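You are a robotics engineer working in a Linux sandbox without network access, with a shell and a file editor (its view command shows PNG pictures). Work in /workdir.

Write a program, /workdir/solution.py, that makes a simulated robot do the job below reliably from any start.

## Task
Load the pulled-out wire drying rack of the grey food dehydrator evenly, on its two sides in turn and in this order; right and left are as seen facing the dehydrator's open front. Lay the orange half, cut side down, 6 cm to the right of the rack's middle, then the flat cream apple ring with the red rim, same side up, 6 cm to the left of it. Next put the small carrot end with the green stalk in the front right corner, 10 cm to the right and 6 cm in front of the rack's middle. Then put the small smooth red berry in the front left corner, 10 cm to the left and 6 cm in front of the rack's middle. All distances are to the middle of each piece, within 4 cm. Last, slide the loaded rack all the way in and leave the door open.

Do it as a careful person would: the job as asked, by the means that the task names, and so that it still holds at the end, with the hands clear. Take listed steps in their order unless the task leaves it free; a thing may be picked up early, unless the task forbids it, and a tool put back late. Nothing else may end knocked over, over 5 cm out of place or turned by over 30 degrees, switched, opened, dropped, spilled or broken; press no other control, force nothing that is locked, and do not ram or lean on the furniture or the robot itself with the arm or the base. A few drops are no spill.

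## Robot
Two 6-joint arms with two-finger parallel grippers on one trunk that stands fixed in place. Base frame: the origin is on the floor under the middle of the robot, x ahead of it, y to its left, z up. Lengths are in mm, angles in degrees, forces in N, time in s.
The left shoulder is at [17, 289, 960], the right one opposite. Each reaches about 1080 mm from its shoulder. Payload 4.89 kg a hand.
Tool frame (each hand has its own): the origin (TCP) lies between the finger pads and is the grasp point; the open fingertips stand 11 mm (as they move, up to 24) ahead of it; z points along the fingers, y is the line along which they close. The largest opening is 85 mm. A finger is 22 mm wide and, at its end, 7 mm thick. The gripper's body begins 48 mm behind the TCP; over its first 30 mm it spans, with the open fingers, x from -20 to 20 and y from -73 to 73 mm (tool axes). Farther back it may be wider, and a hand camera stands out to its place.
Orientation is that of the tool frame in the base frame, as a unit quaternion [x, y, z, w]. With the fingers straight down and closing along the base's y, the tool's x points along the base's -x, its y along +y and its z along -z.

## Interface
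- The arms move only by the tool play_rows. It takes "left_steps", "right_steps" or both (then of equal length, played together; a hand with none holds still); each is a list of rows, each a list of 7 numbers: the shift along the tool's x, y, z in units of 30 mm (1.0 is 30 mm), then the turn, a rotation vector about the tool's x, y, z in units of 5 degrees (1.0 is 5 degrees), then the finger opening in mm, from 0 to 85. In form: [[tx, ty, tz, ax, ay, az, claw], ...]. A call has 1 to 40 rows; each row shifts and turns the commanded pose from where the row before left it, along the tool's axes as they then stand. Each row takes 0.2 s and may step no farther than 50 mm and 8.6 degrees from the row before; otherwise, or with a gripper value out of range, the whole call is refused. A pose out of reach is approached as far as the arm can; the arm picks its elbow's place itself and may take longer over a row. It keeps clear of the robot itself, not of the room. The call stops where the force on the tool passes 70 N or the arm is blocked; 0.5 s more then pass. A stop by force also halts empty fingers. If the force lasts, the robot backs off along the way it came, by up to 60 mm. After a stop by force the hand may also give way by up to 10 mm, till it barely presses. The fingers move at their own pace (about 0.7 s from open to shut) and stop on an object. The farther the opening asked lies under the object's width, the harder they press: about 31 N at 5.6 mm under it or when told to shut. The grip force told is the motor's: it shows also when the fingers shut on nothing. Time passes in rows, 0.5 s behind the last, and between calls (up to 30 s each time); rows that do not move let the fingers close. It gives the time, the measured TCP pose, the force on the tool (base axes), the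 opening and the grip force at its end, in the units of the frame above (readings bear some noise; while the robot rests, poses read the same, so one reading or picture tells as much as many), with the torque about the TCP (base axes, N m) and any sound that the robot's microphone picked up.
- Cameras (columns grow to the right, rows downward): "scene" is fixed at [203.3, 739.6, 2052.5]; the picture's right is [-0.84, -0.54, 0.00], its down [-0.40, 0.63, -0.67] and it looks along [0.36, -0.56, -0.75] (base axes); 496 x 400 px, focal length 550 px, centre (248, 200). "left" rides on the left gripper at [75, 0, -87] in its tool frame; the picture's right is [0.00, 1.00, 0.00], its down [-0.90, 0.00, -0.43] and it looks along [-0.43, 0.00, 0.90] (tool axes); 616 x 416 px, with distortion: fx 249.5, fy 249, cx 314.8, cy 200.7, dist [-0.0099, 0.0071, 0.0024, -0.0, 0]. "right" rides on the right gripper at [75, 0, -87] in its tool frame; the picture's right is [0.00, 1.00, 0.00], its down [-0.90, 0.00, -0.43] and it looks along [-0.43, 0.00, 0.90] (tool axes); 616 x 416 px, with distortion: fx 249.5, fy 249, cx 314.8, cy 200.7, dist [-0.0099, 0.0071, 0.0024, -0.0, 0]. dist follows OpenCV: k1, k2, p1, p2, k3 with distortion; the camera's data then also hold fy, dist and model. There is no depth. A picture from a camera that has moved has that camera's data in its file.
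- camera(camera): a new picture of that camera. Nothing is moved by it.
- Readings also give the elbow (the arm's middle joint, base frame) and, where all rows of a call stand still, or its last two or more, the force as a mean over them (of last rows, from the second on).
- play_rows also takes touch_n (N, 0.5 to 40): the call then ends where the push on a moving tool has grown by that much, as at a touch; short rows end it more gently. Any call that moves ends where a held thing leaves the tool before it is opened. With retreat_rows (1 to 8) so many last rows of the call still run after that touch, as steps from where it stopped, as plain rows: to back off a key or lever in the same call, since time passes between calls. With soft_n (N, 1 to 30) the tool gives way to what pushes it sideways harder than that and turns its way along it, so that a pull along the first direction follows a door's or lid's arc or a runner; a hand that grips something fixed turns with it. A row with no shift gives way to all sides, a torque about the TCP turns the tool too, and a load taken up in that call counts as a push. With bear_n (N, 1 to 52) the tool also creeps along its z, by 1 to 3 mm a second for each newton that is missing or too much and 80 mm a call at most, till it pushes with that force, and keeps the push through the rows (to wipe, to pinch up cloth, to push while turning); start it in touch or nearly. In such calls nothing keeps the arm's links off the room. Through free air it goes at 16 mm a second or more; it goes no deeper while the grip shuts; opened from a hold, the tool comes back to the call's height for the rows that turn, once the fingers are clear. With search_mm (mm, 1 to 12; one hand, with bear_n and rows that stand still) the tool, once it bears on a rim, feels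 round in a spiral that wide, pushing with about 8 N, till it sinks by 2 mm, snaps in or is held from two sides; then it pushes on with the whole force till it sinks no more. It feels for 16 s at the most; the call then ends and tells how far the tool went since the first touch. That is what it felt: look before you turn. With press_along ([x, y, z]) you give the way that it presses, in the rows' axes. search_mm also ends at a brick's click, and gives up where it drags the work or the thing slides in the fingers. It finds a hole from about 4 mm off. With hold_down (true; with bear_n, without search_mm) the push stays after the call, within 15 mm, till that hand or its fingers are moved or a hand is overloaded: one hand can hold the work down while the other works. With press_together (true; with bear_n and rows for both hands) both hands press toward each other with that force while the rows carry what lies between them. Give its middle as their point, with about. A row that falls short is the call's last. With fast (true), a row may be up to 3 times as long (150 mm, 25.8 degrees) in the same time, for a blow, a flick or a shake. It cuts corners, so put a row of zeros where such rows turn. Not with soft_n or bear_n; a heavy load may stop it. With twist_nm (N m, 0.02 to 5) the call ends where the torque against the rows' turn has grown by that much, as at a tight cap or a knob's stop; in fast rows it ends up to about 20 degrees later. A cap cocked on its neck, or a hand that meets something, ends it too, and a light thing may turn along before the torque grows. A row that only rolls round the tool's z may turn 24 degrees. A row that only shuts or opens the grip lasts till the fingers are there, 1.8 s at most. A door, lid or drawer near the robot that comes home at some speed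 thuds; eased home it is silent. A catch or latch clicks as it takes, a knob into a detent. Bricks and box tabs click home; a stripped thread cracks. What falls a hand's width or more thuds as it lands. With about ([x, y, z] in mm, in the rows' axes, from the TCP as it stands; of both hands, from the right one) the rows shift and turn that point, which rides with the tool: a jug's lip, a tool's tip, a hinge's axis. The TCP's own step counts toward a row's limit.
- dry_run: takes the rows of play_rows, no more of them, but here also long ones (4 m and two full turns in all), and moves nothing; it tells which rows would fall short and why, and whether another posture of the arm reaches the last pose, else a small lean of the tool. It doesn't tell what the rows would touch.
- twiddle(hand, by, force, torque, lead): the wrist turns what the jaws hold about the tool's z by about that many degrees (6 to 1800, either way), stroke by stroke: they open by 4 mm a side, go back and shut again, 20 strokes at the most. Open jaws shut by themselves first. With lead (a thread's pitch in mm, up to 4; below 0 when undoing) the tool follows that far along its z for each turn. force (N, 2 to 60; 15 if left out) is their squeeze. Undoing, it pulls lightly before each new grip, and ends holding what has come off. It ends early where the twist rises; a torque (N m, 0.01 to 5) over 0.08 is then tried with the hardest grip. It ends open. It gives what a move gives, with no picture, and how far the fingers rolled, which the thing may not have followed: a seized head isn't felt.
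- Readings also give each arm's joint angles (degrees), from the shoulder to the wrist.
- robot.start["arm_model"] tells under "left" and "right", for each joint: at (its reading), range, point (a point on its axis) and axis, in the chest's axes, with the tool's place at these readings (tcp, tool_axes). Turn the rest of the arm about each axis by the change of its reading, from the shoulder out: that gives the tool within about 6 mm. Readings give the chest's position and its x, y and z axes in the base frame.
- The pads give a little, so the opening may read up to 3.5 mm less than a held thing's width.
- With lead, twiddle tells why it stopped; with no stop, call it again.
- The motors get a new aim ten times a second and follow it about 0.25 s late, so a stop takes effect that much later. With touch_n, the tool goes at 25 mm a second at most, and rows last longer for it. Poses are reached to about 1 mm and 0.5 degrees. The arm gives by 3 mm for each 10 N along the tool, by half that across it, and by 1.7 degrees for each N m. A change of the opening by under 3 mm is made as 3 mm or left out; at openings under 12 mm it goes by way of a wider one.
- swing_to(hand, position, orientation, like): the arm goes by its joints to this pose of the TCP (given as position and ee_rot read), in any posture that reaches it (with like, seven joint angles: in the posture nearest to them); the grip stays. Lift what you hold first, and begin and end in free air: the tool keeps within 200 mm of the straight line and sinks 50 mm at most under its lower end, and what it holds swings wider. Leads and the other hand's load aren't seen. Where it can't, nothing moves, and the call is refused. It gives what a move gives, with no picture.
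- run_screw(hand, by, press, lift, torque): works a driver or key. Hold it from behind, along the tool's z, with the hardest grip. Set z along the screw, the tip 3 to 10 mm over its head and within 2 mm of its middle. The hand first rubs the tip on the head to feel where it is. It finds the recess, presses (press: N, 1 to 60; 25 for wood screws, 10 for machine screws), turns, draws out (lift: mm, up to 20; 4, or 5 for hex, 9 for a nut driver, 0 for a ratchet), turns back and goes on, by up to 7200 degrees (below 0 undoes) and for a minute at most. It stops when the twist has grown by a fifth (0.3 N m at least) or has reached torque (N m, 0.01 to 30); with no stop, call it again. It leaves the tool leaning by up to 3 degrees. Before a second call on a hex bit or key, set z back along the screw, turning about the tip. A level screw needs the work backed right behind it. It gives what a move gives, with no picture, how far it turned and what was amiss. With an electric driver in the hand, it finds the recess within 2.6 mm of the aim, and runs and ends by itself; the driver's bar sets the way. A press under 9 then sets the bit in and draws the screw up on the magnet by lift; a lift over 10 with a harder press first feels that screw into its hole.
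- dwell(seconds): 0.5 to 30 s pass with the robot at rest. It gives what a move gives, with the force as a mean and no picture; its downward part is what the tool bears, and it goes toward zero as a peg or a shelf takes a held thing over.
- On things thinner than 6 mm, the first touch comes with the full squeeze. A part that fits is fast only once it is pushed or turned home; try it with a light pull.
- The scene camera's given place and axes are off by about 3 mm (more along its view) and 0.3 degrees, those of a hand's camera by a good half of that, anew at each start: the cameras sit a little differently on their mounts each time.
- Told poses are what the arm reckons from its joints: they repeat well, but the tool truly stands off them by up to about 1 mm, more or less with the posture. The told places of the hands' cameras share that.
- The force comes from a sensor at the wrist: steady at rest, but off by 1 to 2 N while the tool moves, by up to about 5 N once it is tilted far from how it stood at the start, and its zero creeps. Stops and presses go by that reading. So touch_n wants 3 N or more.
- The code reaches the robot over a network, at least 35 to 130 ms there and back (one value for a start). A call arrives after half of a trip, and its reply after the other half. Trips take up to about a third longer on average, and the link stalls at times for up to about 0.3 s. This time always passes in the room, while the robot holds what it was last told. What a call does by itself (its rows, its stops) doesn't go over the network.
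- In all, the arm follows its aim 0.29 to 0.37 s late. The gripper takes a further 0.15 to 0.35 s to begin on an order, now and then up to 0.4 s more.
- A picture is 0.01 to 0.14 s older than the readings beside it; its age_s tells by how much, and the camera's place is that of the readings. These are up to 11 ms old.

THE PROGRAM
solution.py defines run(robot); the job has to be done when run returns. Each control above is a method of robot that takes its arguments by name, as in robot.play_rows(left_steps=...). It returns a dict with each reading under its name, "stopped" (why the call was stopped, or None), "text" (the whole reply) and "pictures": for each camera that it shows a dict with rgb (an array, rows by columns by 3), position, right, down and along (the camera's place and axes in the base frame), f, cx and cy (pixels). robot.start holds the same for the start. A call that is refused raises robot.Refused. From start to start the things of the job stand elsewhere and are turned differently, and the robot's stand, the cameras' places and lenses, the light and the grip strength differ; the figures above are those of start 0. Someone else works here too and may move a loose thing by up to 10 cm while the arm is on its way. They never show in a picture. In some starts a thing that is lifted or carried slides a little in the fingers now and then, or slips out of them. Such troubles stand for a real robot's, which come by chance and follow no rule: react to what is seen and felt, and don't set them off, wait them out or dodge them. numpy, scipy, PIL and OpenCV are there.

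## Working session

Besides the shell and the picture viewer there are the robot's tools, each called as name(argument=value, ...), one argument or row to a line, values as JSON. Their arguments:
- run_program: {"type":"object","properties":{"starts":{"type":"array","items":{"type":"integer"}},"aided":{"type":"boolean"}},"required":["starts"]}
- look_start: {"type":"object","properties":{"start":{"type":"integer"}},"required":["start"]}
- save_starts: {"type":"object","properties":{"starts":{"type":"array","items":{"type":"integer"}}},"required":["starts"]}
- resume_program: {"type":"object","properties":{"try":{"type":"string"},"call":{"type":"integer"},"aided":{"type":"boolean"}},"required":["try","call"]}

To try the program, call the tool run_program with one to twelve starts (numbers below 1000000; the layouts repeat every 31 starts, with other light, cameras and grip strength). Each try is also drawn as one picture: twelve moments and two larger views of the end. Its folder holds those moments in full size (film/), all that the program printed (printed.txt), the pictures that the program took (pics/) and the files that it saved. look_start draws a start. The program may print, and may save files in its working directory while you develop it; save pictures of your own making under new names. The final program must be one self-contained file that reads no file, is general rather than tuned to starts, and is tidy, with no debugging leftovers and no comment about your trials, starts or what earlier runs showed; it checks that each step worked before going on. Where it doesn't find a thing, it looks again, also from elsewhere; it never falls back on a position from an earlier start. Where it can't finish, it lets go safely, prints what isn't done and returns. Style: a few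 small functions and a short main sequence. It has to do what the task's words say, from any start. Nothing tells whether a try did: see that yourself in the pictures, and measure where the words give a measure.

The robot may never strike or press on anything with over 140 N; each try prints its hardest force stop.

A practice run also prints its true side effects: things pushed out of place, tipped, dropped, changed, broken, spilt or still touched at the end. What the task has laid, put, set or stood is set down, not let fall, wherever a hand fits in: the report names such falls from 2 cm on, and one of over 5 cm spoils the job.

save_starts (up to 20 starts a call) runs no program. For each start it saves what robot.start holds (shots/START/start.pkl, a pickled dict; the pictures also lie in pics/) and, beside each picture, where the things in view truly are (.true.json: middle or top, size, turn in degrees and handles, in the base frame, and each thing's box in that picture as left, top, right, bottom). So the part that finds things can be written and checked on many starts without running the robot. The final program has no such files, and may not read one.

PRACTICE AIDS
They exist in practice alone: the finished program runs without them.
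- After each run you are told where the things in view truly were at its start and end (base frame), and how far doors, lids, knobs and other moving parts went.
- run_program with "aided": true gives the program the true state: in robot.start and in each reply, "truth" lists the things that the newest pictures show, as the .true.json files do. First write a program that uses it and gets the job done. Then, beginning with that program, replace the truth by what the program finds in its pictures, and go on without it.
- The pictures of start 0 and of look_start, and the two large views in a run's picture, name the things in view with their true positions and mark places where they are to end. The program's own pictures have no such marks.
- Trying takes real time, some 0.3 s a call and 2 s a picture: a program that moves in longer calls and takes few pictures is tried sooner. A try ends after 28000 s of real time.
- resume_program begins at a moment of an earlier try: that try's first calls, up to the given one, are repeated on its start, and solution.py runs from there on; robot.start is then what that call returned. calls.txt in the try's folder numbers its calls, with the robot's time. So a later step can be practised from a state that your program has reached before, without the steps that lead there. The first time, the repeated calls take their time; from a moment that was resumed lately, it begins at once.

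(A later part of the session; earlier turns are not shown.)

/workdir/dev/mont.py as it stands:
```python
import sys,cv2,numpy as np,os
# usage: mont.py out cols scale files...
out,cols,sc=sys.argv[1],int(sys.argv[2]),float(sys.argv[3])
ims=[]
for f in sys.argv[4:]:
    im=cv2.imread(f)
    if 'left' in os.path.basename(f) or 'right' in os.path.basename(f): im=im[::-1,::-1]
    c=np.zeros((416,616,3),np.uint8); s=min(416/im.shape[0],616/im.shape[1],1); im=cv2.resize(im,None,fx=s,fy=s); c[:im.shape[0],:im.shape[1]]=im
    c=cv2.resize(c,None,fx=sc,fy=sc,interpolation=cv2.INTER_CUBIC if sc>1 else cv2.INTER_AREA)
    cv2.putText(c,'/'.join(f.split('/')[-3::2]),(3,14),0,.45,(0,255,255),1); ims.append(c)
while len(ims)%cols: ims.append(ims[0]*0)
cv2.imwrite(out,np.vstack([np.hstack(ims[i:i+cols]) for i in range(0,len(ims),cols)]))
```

View /workdir/tmp/a.png

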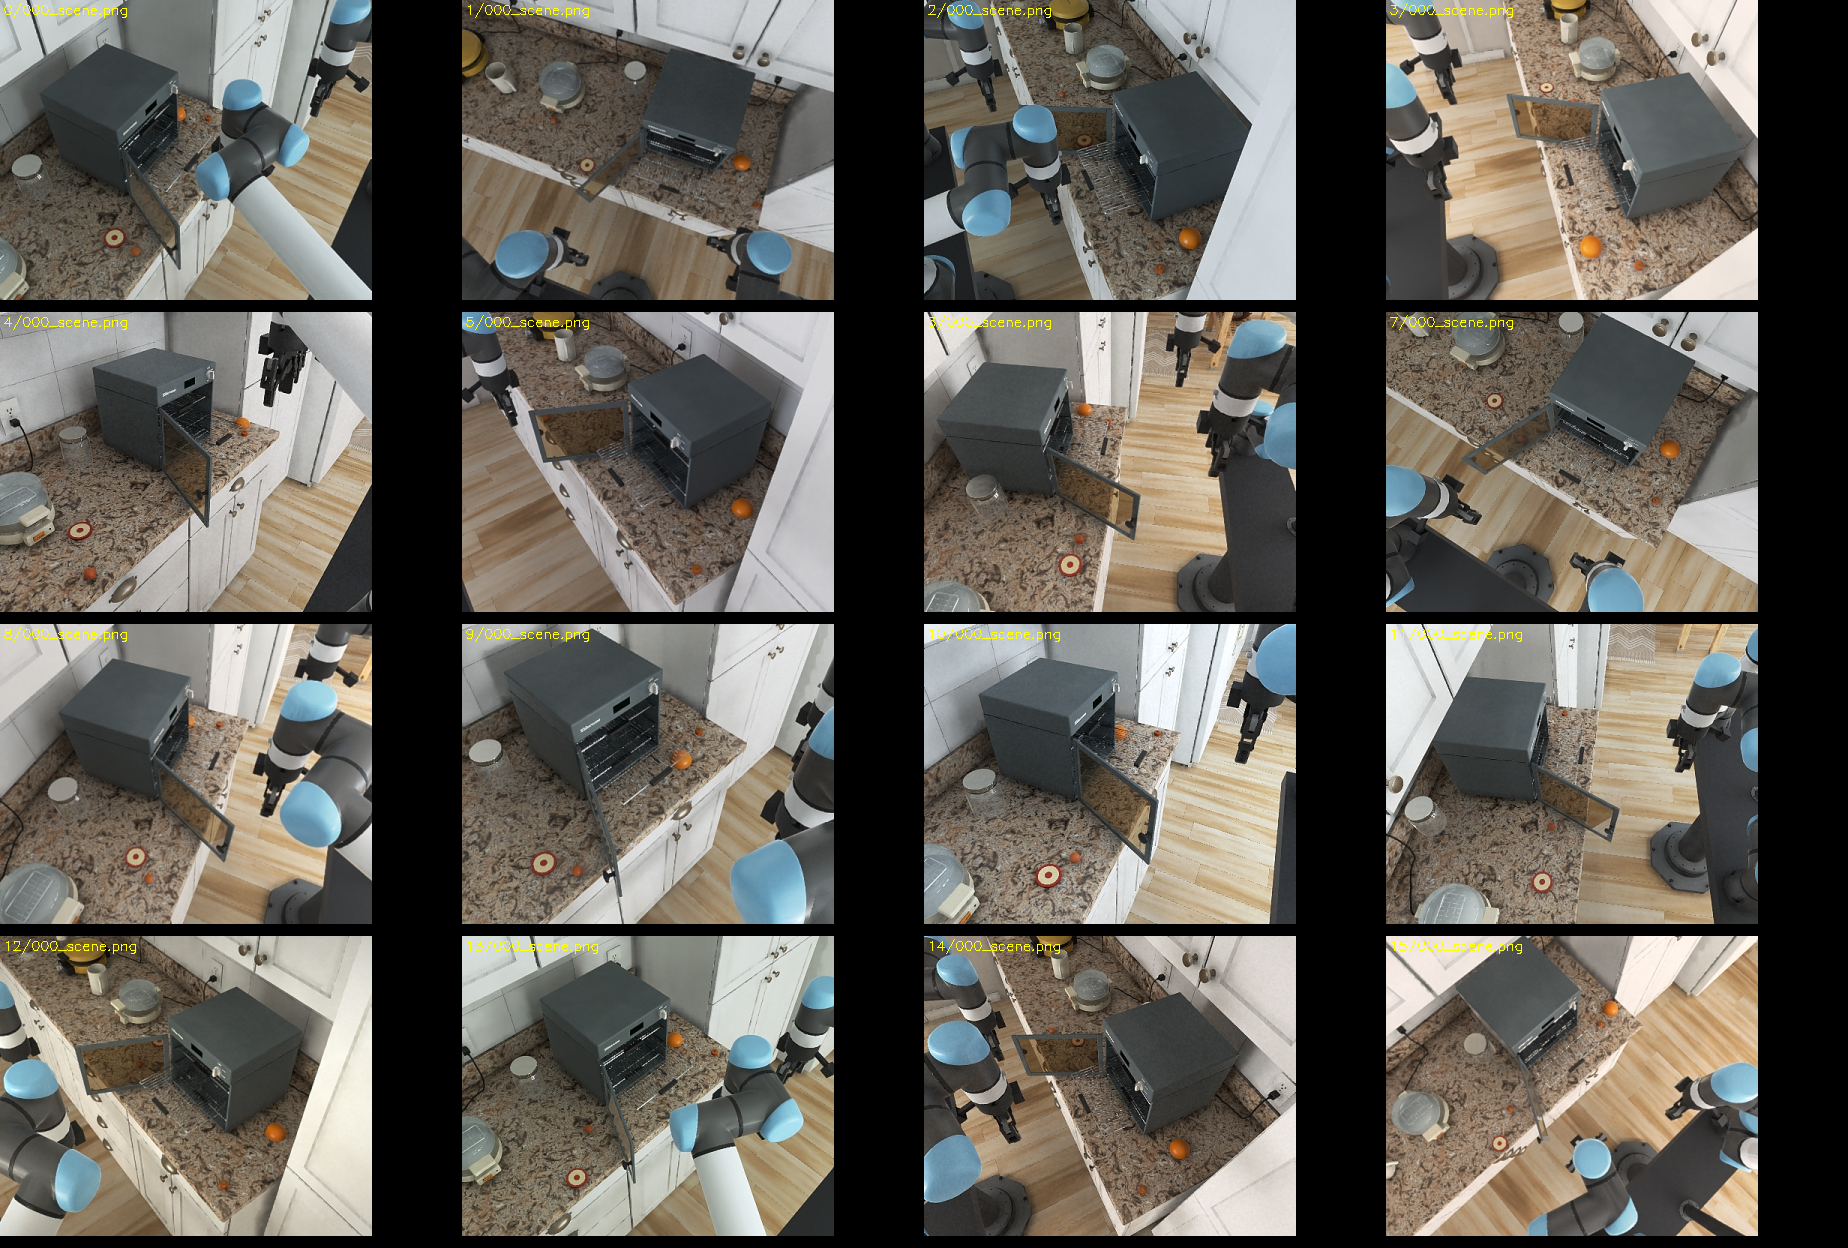

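```bash
cd /workdir/dev; ls ../runs/005_start0/pics | head -100 | tr '\n' ' '; cat ../runs/005_start0/printed.txt; python3 mont.py ../tmp/a.png 4 0.75 $(ls ../runs/005_start0/pics/*.png | grep -v 000_ | head -20)
```

```text
000_left.json 000_left.png 000_right.json 000_right.png 000_scene.json 000_scene.png 004_right.json 004_right.png 006_right.json 006_right.png 010_left.json 010_left.png 016_right.json 016_right.png 018_right.json 018_right.png 023_right.json 023_right.png 026_right.json 026_right.png 028_right.json 028_right.png 031_right.json 031_right.png 035_right.json 035_right.png 038_right.json 038_right.png 044_left.json 044_left.png 046_left.json 046_left.png 051_left.json 051_left.png 054_left.json 054_left.png 056_left.json 056_left.png 059_left.json 059_left.png 063_left.json 063_left.png 066_left.json 066_left.png 071_right.json 071_right.png 074_right.json 074_right.png 079_right.json 079_right.png 081_right.json 081_right.png 083_right.json 083_right.png 086_right.json 086_right.png 090_right.json 090_right.png 093_right.json 093_right.png 098_left.json 098_left.png 101_left.json 101_left.png 105_left.json 105_left.png 108_left.json 108_left.png 110_left.json 110_left.png 113_left.json 113_left.png 116_left.json 116_left.png 120_left.json 120_left.png 123_left.json 123_left.png 147_left.json 147_left.png 149_left.json 149_left.png == orange half right [20.  0. 25.] (array([ 136., -260.,  932.]), 0, [914.0, 950.0])
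  25.5 hover    right [  94.3 -275.2 1030.    20.     0.3   25. ] F [0.3, -0.2, 0.7] open 85.1 0.0 None []
(array([ 136., -260.,  932.]), 0, [914.0, 950.0])
(array([ 136., -260.,  932.]), 0, [914.0, 950.0])
g [ 129.8 -262.3  933.8   20.     0.    25. ] expected touch z 928.6514808523664
  31.7 in       right [ 130.5 -261.3  932.9   20.     0.3   24.9] F [0.4, -0.3, 0.5] open 85.1 0.1 None []
  34.3 touch    right [ 130.6 -261.5  928.2   19.9   -0.    24.9] F [0.7, 0.0, 1.8] open 85.1 0.4 stopped in row 10 (right hand): the force on the tool changed by as much as was asked; the commanded pose now lies on the row's line, as far along as the tool got []
  35.5 up       right [ 129.  -262.3  933.    20.1    0.    25. ] F [0.7, 0.2, 0.1] open 85.1 0.0 None []
  37.7 shut     right [ 128.9 -262.1  935.1   20.1    0.    25. ] F [-0.6, 0.7, 3.3] open 63.3 30.4 None []
(array([ 136., -259.,  932.]), 0, [914.0, 950.0])
  40.9 lift     right [  94.5 -276.  1027.    20.1    0.1   24.9] F [-0.6, -0.1, -1.3] open 63.3 30.1 None []
(array([ 101., -273., 1025.]), 0, [1007.0, 1043.0])
put [ -12.  -60. 1026.] [ -18.2  -62.3 1045.8   20.     0.    25. ] 1.3427357821433388
  46.7 over     right [ -54.9  -74.7 1141.    20.2    0.    25.5] F [-0.4, 0.1, -0.9] open 63.3 29.5 None []
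(array([ -48.,  -72., 1138.]), 0, [1120.0, 1157.0])
  51.3 in       right [ -17.8  -62.5 1059.7   20.     0.    25.1] F [-0.2, -0.9, -1.1] open 63.3 29.5 None []
  54.4 touch    right [ -18.   -62.6 1046.9   19.9   -0.1   24.7] F [-0.4, -0.7, 1.5] open 63.3 30.0 stopped in row 13 (right hand): the force on the tool changed by as much as was asked; the commanded pose now lies on the row's line, as far along as the tool got []
(array([ -11.,  -60., 1044.]), 0, [1026.0, 1062.0])
  56.2 open     right [ -18.   -62.6 1046.9   19.9   -0.1   24.7] F [0.0, -0.3, 0.7] open 85.1 0.0 None []
  59.0 out      right [ -54.3  -75.6 1141.8   19.9   -0.1   24.7] F [-0.7, 0.1, -0.3] open 85.1 0.2 None []
(array([ -11.,  -60., 1044.]), 0, [1026.0, 1062.0])
== apple ring left [-150.   -0.   15.] (array([ -8., 307., 917.]), 0, [914.0, 920.0])
  72.0 hover    left [  15.6  320.8 1034.7 -149.9   -0.2   14.9] F [0.7, 0.4, 0.6] open 85.1 0.1 None []
(array([ -8., 307., 917.]), 0, [914.0, 920.0])
(array([ -8., 307., 917.]), 0, [914.0, 920.0])
g [  -4.1  309.2  934.  -150.     0.    15. ] expected touch z 927.5076780421056
  77.3 in       left [  -4.2  309.2  933.9 -150.2    0.1   15.1] F [0.8, 0.3, 0.7] open 85.1 0.0 None []
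  79.8 touch    left [  -4.   309.1  927.  -150.2    0.1   15.1] F [0.4, 0.2, 1.4] open 85.1 0.0 stopped in row 9 (left hand): the force on the tool changed by as much as was asked; the commanded pose now lies on the row's line, as far along as the tool got []
  81.1 up       left [  -4.4  309.8  933.6 -149.7    0.1   14.6] F [0.1, 0.2, 0.3] open 85.1 0.0 None []
  83.3 shut     left [  -4.1  309.4  936.5 -149.6   -0.2   14.9] F [0.8, 0.3, 6.6] open 55.7 24.8 None []
(array([ -9., 307., 917.]), 2, [913.0, 921.0])
  86.7 lift     left [  15.1  321.  1031.2 -150.2    0.2   15. ] F [0.3, 0.1, 0.2] open 53.5 25.1 None []
(array([  10.,  318., 1012.]), 1, [1008.0, 1016.0])
put [ -12.   60. 1026.] [ -16.2   61.5 1046.   -20.     0.    15. ] 1.509606367914189
  94.9 over     left [ -38.1   69.  1146.5  -19.8    0.2   15.1] F [0.3, 0.7, -0.1] open 52.4 26.1 None []
(array([ -33.,   67., 1126.]), 1, [1122.0, 1131.0])
  99.4 in       left [ -16.3   60.6 1059.7  -20.     0.2   15.1] F [0.2, 0.6, -0.4] open 52.4 25.6 None []
 102.3 touch    left [ -16.3   61.8 1048.9  -20.    -0.3   14.9] F [0.5, 0.4, 0.7] open 52.1 25.9 stopped in row 11 (left hand): the force on the tool changed by as much as was asked; the commanded pose now lies on the row's line, as far along as the tool got []
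(array([ -11.,   60., 1029.]), 2, [1025.0, 1033.0])
 103.8 open     left [ -16.3   61.8 1048.9  -19.9   -0.2   14.7] F [0.1, 0.4, -0.2] open 85.1 0.1 None []
 106.4 out      left [ -38.2   68.8 1146.4  -20.4    0.2   15.3] F [0.2, 0.0, -0.2] open 85.1 0.0 None []
(array([ -11.,   60., 1029.]), 2, [1025.0, 1033.0])
== carrot end right [-40.  -0.   5.] (array([  18., -306.,  924.]), 0, [914.0, 934.0])
 119.0 hover    right [   9.9 -299.4 1042.8  -40.1   -0.1    4.7] F [-0.7, -0.2, 0.9] open 56.3 0.1 None []
(array([  18., -306.,  924.]), 0, [914.0, 934.0])
(array([  18., -306.,  924.]), 0, [914.0, 934.0])
g [  16.4 -304.7  940.5  -40.     0.     5. ] expected touch z 934.6007172410051
 124.1 in       right [  16.4 -305.3  940.4  -39.8    0.1    5.2] F [-0.5, -0.2, 0.8] open 56.3 0.1 None []
 126.5 touch    right [  16.3 -305.2  934.5  -39.8    0.1    5.2] F [-0.1, 0.9, 1.9] open 56.3 0.0 stopped in row 8 (right hand): the force on the tool changed by as much as was asked; the commanded pose now lies on the row's line, as far along as the tool got []
 127.7 up       right [  15.9 -304.5  940.2  -40.     0.2    4.7] F [0.1, 0.2, 0.9] open 56.3 0.1 None []
 129.4 shut     right [  16.  -304.6  940.1  -40.     0.2    4.7] F [0.3, -0.4, 1.1] open 27.7 30.6 None []
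(array([  18., -306.,  924.]), 0, [914.0, 934.0])
 132.8 lift     right [  11.1 -298.7 1044.2  -40.1   -0.5    5.1] F [-1.0, 0.2, 0.9] open 27.7 31.2 None []
(array([  13., -300., 1028.]), 1, [1018.0, 1038.0])
put [ -60. -100. 1026.] [ -61.9 -100.7 1052.5   20.     0.     5. ] 2.8071100902249975
 136.4 over     right [ -69.  -103.6 1155.6   19.8   -0.1    5. ] F [0.3, 0.5, 0.9] open 27.7 31.2 None []
(array([ -67., -103., 1140.]), 0, [1129.0, 1150.0])
 141.1 in       right [ -61.1 -101.2 1067.7   19.8   -0.1    5. ] F [-0.2, -0.4, 0.6] open 27.7 30.6 None []
 144.4 touch    right [ -61.8 -101.4 1052.    19.8   -0.1    5. ] F [-0.3, 0.3, 1.7] open 27.7 31.2 stopped in row 13 (right hand): the force on the tool changed by as much as was asked; the commanded pose now lies on the row's line, as far along as the tool got []
(array([ -59., -101., 1036.]), 0, [1026.0, 1046.0])
 145.9 open     right [ -61.8 -101.3 1052.    19.8   -0.1    5.1] F [-0.8, 0.2, 1.2] open 56.3 0.1 None []
 148.8 out      right [ -68.9 -103.9 1155.6   20.2    0.4    5. ] F [-0.2, 0.2, 0.5] open 56.3 0.2 None []
(array([ -59., -101., 1036.]), 0, [1026.0, 1046.0])
== berry left [-110.   -0.   15.] (array([-92., 313., 927.]), 8, [911.0, 944.0])
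 161.0 hover    left [ -82.1  340.6 1042.9 -110.2    0.    15. ] F [-0.2, 0.4, 0.4] open 56.3 0.1 None []
(array([-92., 313., 927.]), 8, [911.0, 944.0])
(array([-92., 313., 927.]), 8, [911.0, 944.0])
g [ -89.9  318.7  942.6 -110.     0.    15. ] expected touch z 935.8922012125518
 166.3 in       left [ -90.1  318.5  943.3 -109.6    0.    14.9] F [0.3, -0.3, 0.2] open 56.3 0.1 None []
 169.2 touch    left [ -89.5  318.7  935.7 -110.     0.    15. ] F [-0.1, -0.1, 0.7] open 56.3 0.1 stopped in row 11 (left hand): the force on the tool changed by as much as was asked; the commanded pose now lies on the row's line, as far along as the tool got []
 170.3 up       left [ -90.3  319.3  941.9 -110.     0.    15. ] F [0.2, 0.1, 0.2] open 56.3 0.1 None []
 172.1 shut     left [ -90.2  319.2  942.4 -110.     0.    15. ] F [0.4, 0.0, 2.0] open 22.1 30.5 None []
(array([-93., 313., 928.]), 8, [911.0, 944.0])
 175.4 lift     left [ -81.9  340.7 1043.3 -110.     0.    15. ] F [0.6, 0.3, -0.3] open 19.9 31.1 None []
(array([ -85.,  335., 1028.]), 8, [1012.0, 1045.0])
put [ -60.  100. 1026.] [ -65.7  102.1 1054.6  -20.     0.    15. ] 2.159878517316117
 181.5 over     left [ -88.   109.3 1155.   -20.1    0.2   15. ] F [0.3, 0.4, -0.4] open 19.6 30.8 None []
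(array([ -82.,  106., 1140.]), 8, [1123.0, 1157.0])
 186.1 in       left [ -65.6  102.7 1069.1  -20.    -0.2   14.7] F [0.7, 0.6, -0.3] open 19.6 30.8 None []
 189.3 touch    left [ -65.9  102.7 1054.2  -20.1    0.2   15. ] F [0.1, 0.7, 0.5] open 19.6 30.7 stopped in row 13 (left hand): the force on the tool changed by as much as was asked; the commanded pose now lies on the row's line, as far along as the tool got []
(array([ -60.,   99., 1039.]), 8, [1023.0, 1056.0])
 191.0 open     left [ -65.9  102.7 1054.2  -20.1    0.2   15. ] F [0.0, 0.6, -0.2] open 56.3 0.1 None []
 193.8 out      left [ -87.7  110.5 1155.9  -20.    -0.2   14.9] F [0.3, -0.1, -0.8] open 56.3 0.1 None []
(array([ -60.,  100., 1039.]), 7, [1023.0, 1056.0])
clear [23.83885193]
 198.6 front    left [-175.9   -0.7 1035.5    0.    -0.2   60.3] F [0.8, -1.1, -1.0] open 0.0 22.5 None []
 201.9 push     left [-140.5    1.  1036.1    0.    -0.2   60.3] F [0.3, -0.5, -1.8] open 0.0 23.3 None []
 203.5 push     left [-131.9   -0.6 1036.     0.1    0.1   59.5] F [-1.9, -0.8, -1.9] open 0.0 20.9 None []
 205.1 push     left [-121.4   -0.4 1035.6    0.1    0.4   59.9] F [-3.0, -0.4, -1.6] open 0.0 21.6 None []
 206.8 push     left [-110.6    0.1 1036.3   -0.    -0.3   60.3] F [-2.2, -1.6, -1.8] open 0.0 21.4 None []
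 208.3 push     left [-100.3    0.2 1036.1    0.    -0.2   60.3] F [-3.0, -1.0, -1.7] open 0.0 21.2 None []
 210.0 push     left [ -91.4   -0.4 1035.9    0.     0.3   60.1] F [-3.3, -1.5, -0.5] open 0.0 20.8 None []
 211.6 push     left [ -80.6    0.1 1035.6   -0.2   -0.    59.7] F [-3.3, -1.2, -0.7] open 0.0 20.4 None []
 213.2 push     left [ -70.7    0.1 1035.4    0.     0.    59.6] F [-3.3, -0.9, -1.7] open 0.0 21.1 None []
 214.8 push     left [ -60.8    0.  1035.3   -0.1   -0.2   60.3] F [-2.7, -0.9, -1.4] open 0.0 20.9 None []
 216.4 push     left [ -51.     0.4 1036.1   -0.1   -0.1   60.1] F [-3.0, -1.1, -1.8] open 0.0 21.5 None []
 217.9 push     left [ -40.7    0.3 1036.1    0.     0.3   59.9] F [-3.0, 0.4, -2.5] open 0.0 21.3 None []
 219.6 push     left [ -30.9    0.1 1036.     0.1   -0.1   60.1] F [-2.9, 0.5, -1.7] open 0.0 21.2 None []
 221.2 push     left [ -20.8   -0.9 1035.9    0.    -0.2   60.3] F [-3.0, 0.9, -0.8] open 0.0 21.8 None []
 222.7 push     left [ -10.7   -0.4 1035.6   -0.1    0.3   59.8] F [-2.3, -1.8, -1.2] open 0.0 21.8 None []
 224.3 push     left [  -0.6    0.4 1035.8   -0.1   -0.2   60.1] F [-3.4, -1.9, -1.7] open 0.0 20.7 None []
 225.9 push     left [   9.     0.1 1035.9   -0.     0.2   59.7] F [-2.9, -0.1, -1.2] open 0.0 21.1 None []
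 227.5 push     left [  19.1    0.3 1036.    -0.1   -0.2   59.8] F [-2.7, -1.4, -2.0] open 0.0 20.5 None []
 229.1 push     left [  28.8   -0.2 1035.5    0.4    0.    60.4] F [-2.8, -1.3, -0.9] open 0.0 21.0 None []
 230.7 push     left [  38.2   -0.1 1036.    -0.    -0.3   59.7] F [-7.1, -0.8, -2.2] open 0.0 20.7 None []
 232.4 push     left [  38.2   -0.2 1036.1    0.4    0.2   59.6] F [-5.8, 0.8, -0.6] open 0.0 21.3 stopped in row 4 (left hand): the force on the tool changed by as much as was asked; the commanded pose now lies on the row's line, as far along as the tool got []
{Piece(name='orange half', goal=(0, -60), outline=((36, 0), (34.5, 10), (30, 20), (22, 28.5), (10, 34.6)), opening=85, gap=1.0, stiff=1.0): (array([ 159.,  -60., 1044.]), 0, [1026.0, 1062.0]), Piece(name='apple ring', goal=(0, 60), outline=((33.3, 0), (33.3, 6)), opening=85, gap=0.5, stiff=3.0): (array([ 159.,   60., 1029.]), 2, [1025.0, 1033.0]), Piece(name='carrot end', goal=(-60, -100), outline=((14, 0), (13, 14), (4, 20)), opening=56, gap=2.0, stiff=1.0): (array([ 111., -101., 1036.]), 0, [1026.0, 1046.0]), Piece(name='berry', goal=(-60, 100), outline=((6, 0), (12.5, 6), (14.5, 14), (12.5, 22), (6, 27)), opening=56, gap=3.0, stiff=1.0): (array([ 110.,  100., 1039.]), 7, [1023.0, 1056.0])}
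```

View /workdir/tmp/a.png

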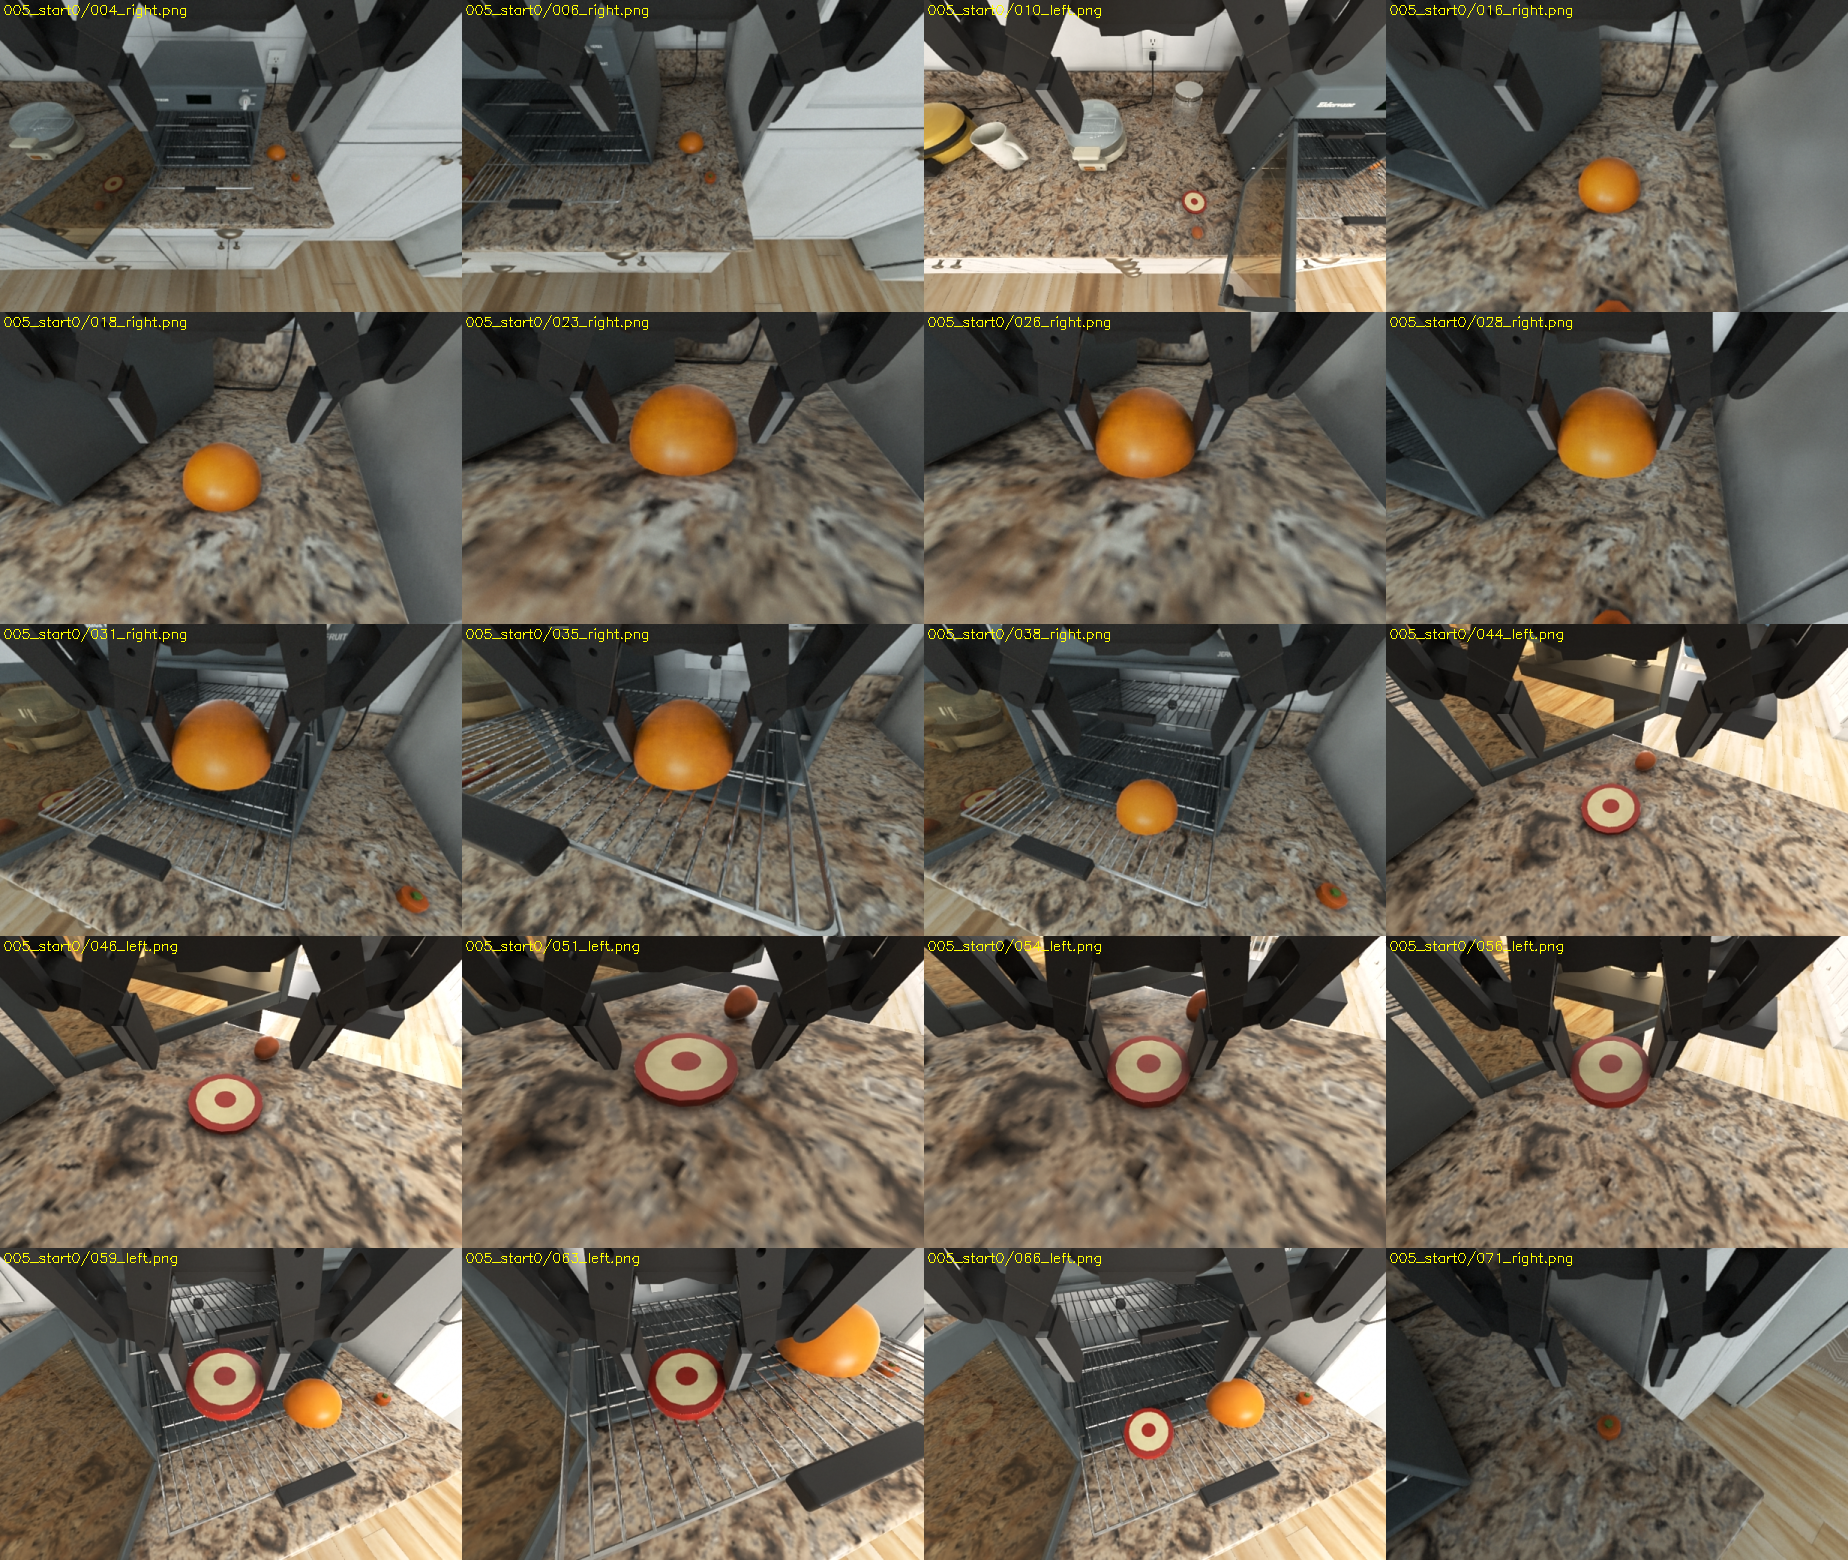

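```bash
cd /workdir; for r in 006 007 008; do echo == $r; cat runs/${r}_start0/printed.txt | cut -c1-160; done; cat solution.py | tail -40
```

```text
== 006
76 76.4 0.0 | 76.4 0.1 [0.4, 0.2, 0.7] 38.5
75 75.3 0.0 | 75.3 0.1 [0.5, 0.2, 0.6] 43.5
74 74.5 0.0 | 74.5 0.0 [0.4, 0.2, 0.6] 47.8
73 73.1 0.1 | 73.1 0.0 [0.3, 0.5, 0.3] 52.0
72 72.5 0.2 | 72.5 0.1 [0.5, 0.2, 0.3] 56.4
71 71.1 0.1 | 71.1 0.1 [0.3, 0.3, 0.6] 60.9
70 70.3 0.0 | 70.3 0.1 [0.6, 0.7, 0.7] 65.3
69 69.2 0.6 | 69.2 0.2 [0.6, 0.0, 0.8] 69.6
68 68.3 0.0 | 68.3 0.4 [0.6, -0.5, 0.9] 74.0
67 68.0 1.1 | 68.0 1.6 [0.7, 0.0, 0.0] 78.4
66 66.9 3.0 | 66.9 3.3 [0.2, -0.2, 1.4] 82.8
65 66.9 6.4 | 66.9 5.1 [0.8, -0.2, 2.9] 87.3
64 66.1 7.1 | 66.1 7.8 [0.8, 0.2, 2.3] 92.6
63 65.5 10.5 | 65.5 10.0 [0.1, -0.7, 2.4] 97.7
62 64.7 12.6 | 64.7 12.1 [0.2, -0.6, 3.1] 103.2
61 64.4 14.7 | 64.4 15.0 [0.6, -0.5, 3.7] 108.5
60 64.1 19.8 | 64.1 20.5 [0.0, -0.1, 2.8] 113.1
again 74 74.5 0.1
again 73 73.6 0.0
again 72 72.5 0.0
again 71 71.7 0.1
again 70 70.3 0.0
again 69 69.7 0.1
again 68 68.3 0.2
again 67 68.0 1.3
== 007
72 72.5 0.0 | 72.5 0.0 [0.1, 0.1, 0.5] 84.1
71 71.1 0.0 | 71.1 0.1 [0.4, 0.1, 0.5] 88.6
70 70.3 0.0 | 70.3 0.0 [0.1, 0.5, 0.3] 93.1
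69 69.2 0.0 | 69.2 0.0 [0.3, 0.3, 0.7] 97.4
68 68.3 0.0 | 68.3 0.1 [0.1, 0.4, 0.6] 101.8
67 67.5 0.7 | 67.5 0.3 [0.3, 0.3, 0.8] 106.2
66 67.2 2.2 | 66.9 1.8 [0.1, 0.3, 0.9] 111.1
65 66.1 3.2 | 66.1 3.5 [0.1, 0.3, 2.0] 115.5
64 65.5 4.2 | 65.2 2.3 [-0.3, 0.4, 0.9] 120.9
63 64.4 4.2 | 64.4 3.5 [0.0, 0.5, 1.4] 125.1
62 64.1 6.4 | 64.1 6.1 [-0.5, 0.5, 3.0] 129.6
61 63.6 9.5 | 63.3 8.3 [0.0, 0.6, 3.4] 135.0
60 62.7 9.5 | 62.7 9.1 [0.3, 0.8, 4.0] 140.4
59 62.7 10.6 | 62.7 11.1 [-0.1, 0.5, 4.2] 145.7
58 61.9 14.3 | 61.9 15.0 [0.1, 0.6, 3.3] 151.2
57 61.6 16.4 | 61.6 16.5 [0.6, -0.1, 2.9] 156.4
56 60.5 15.5 | 60.5 15.1 [-0.1, 0.2, 3.7] 161.6
again 70 70.0 0.1
again 69 69.2 0.0
again 68 68.3 0.1
again 67 67.2 0.1
again 66 66.4 0.1
again 65 65.2 0.0
again 64 64.4 0.2
again 63 65.5 0.0
== 008
34 34.4 0.1 | 34.4 0.1 [0.1, 0.1, -0.1] 173.4
33 33.3 0.1 | 33.3 0.1 [0.0, 0.4, 0.0] 178.1
32 32.5 0.0 | 32.5 0.1 [0.0, 0.1, 0.2] 182.8
31 31.1 0.1 | 31.1 0.1 [0.2, 0.1, -0.1] 187.0
30 30.5 0.0 | 30.5 0.2 [0.0, 0.1, -0.1] 191.5
29 31.6 0.0 | 28.8 0.0 [0.3, 0.3, 0.0] 196.6
28 28.3 0.8 | 28.3 0.6 [0.1, 0.1, 0.2] 201.0
27 27.2 0.4 | 27.7 0.2 [0.0, 0.5, 0.0] 206.0
26 27.2 1.2 | 26.9 0.2 [-0.1, 0.2, -0.2] 210.9
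25 34.7 0.1 | 26.0 2.0 [0.2, 0.3, -0.1] 216.0
24 25.5 3.8 | 25.5 3.4 [0.0, 0.5, 0.1] 220.4
23 25.2 5.3 | 25.2 4.7 [-0.1, 0.2, 0.4] 224.8
22 24.9 9.3 | 24.9 8.7 [0.1, 0.6, 0.3] 230.1
21 24.4 12.4 | 24.4 12.7 [-0.2, 0.3, 2.7] 235.2
20 24.4 15.7 | 24.4 15.7 [0.1, 0.5, -0.4] 240.7
19 24.1 18.4 | 24.1 18.2 [0.2, 0.2, -0.4] 245.9
18 23.2 18.5 | 23.2 19.0 [0.2, 0.8, -0.2] 251.0
again 32 31.9 0.0
again 31 31.1 0.1
again 30 30.0 0.1
again 29 29.1 0.1
again 28 28.0 0.0
again 27 27.2 0.1
again 26 26.0 0.0
again 25 25.5 0.4
def run(robot):
    st=robot.start
    side=min(('left','right'),key=lambda s:st[s+'_position'][2])
    o=st[side+'_opening']
    def g(x,n=1):
        r=robot.play_rows(**{side+'_steps':[[0]*6+[float(x)]]*n}); return r
    w=(72 if side=='right' else 68) if o>70 else 30
    for x in [w+4-k for k in range(0,17)]:
        g(w+7); r=g(x); r2=robot.dwell(seconds=1.0)
        print(x,r[side+'_opening'],r[side+'_gripper_force'],'|',r2[side+'_opening'],r2[side+'_gripper_force'],r2[side+'_wrist_force'],r['t'])
    for x in [w+2-k for k in range(0,8)]:
        g(w+7); r=g(x)
        print('again',x,r[side+'_opening'],r[side+'_gripper_force'])
    g(w+10)
```

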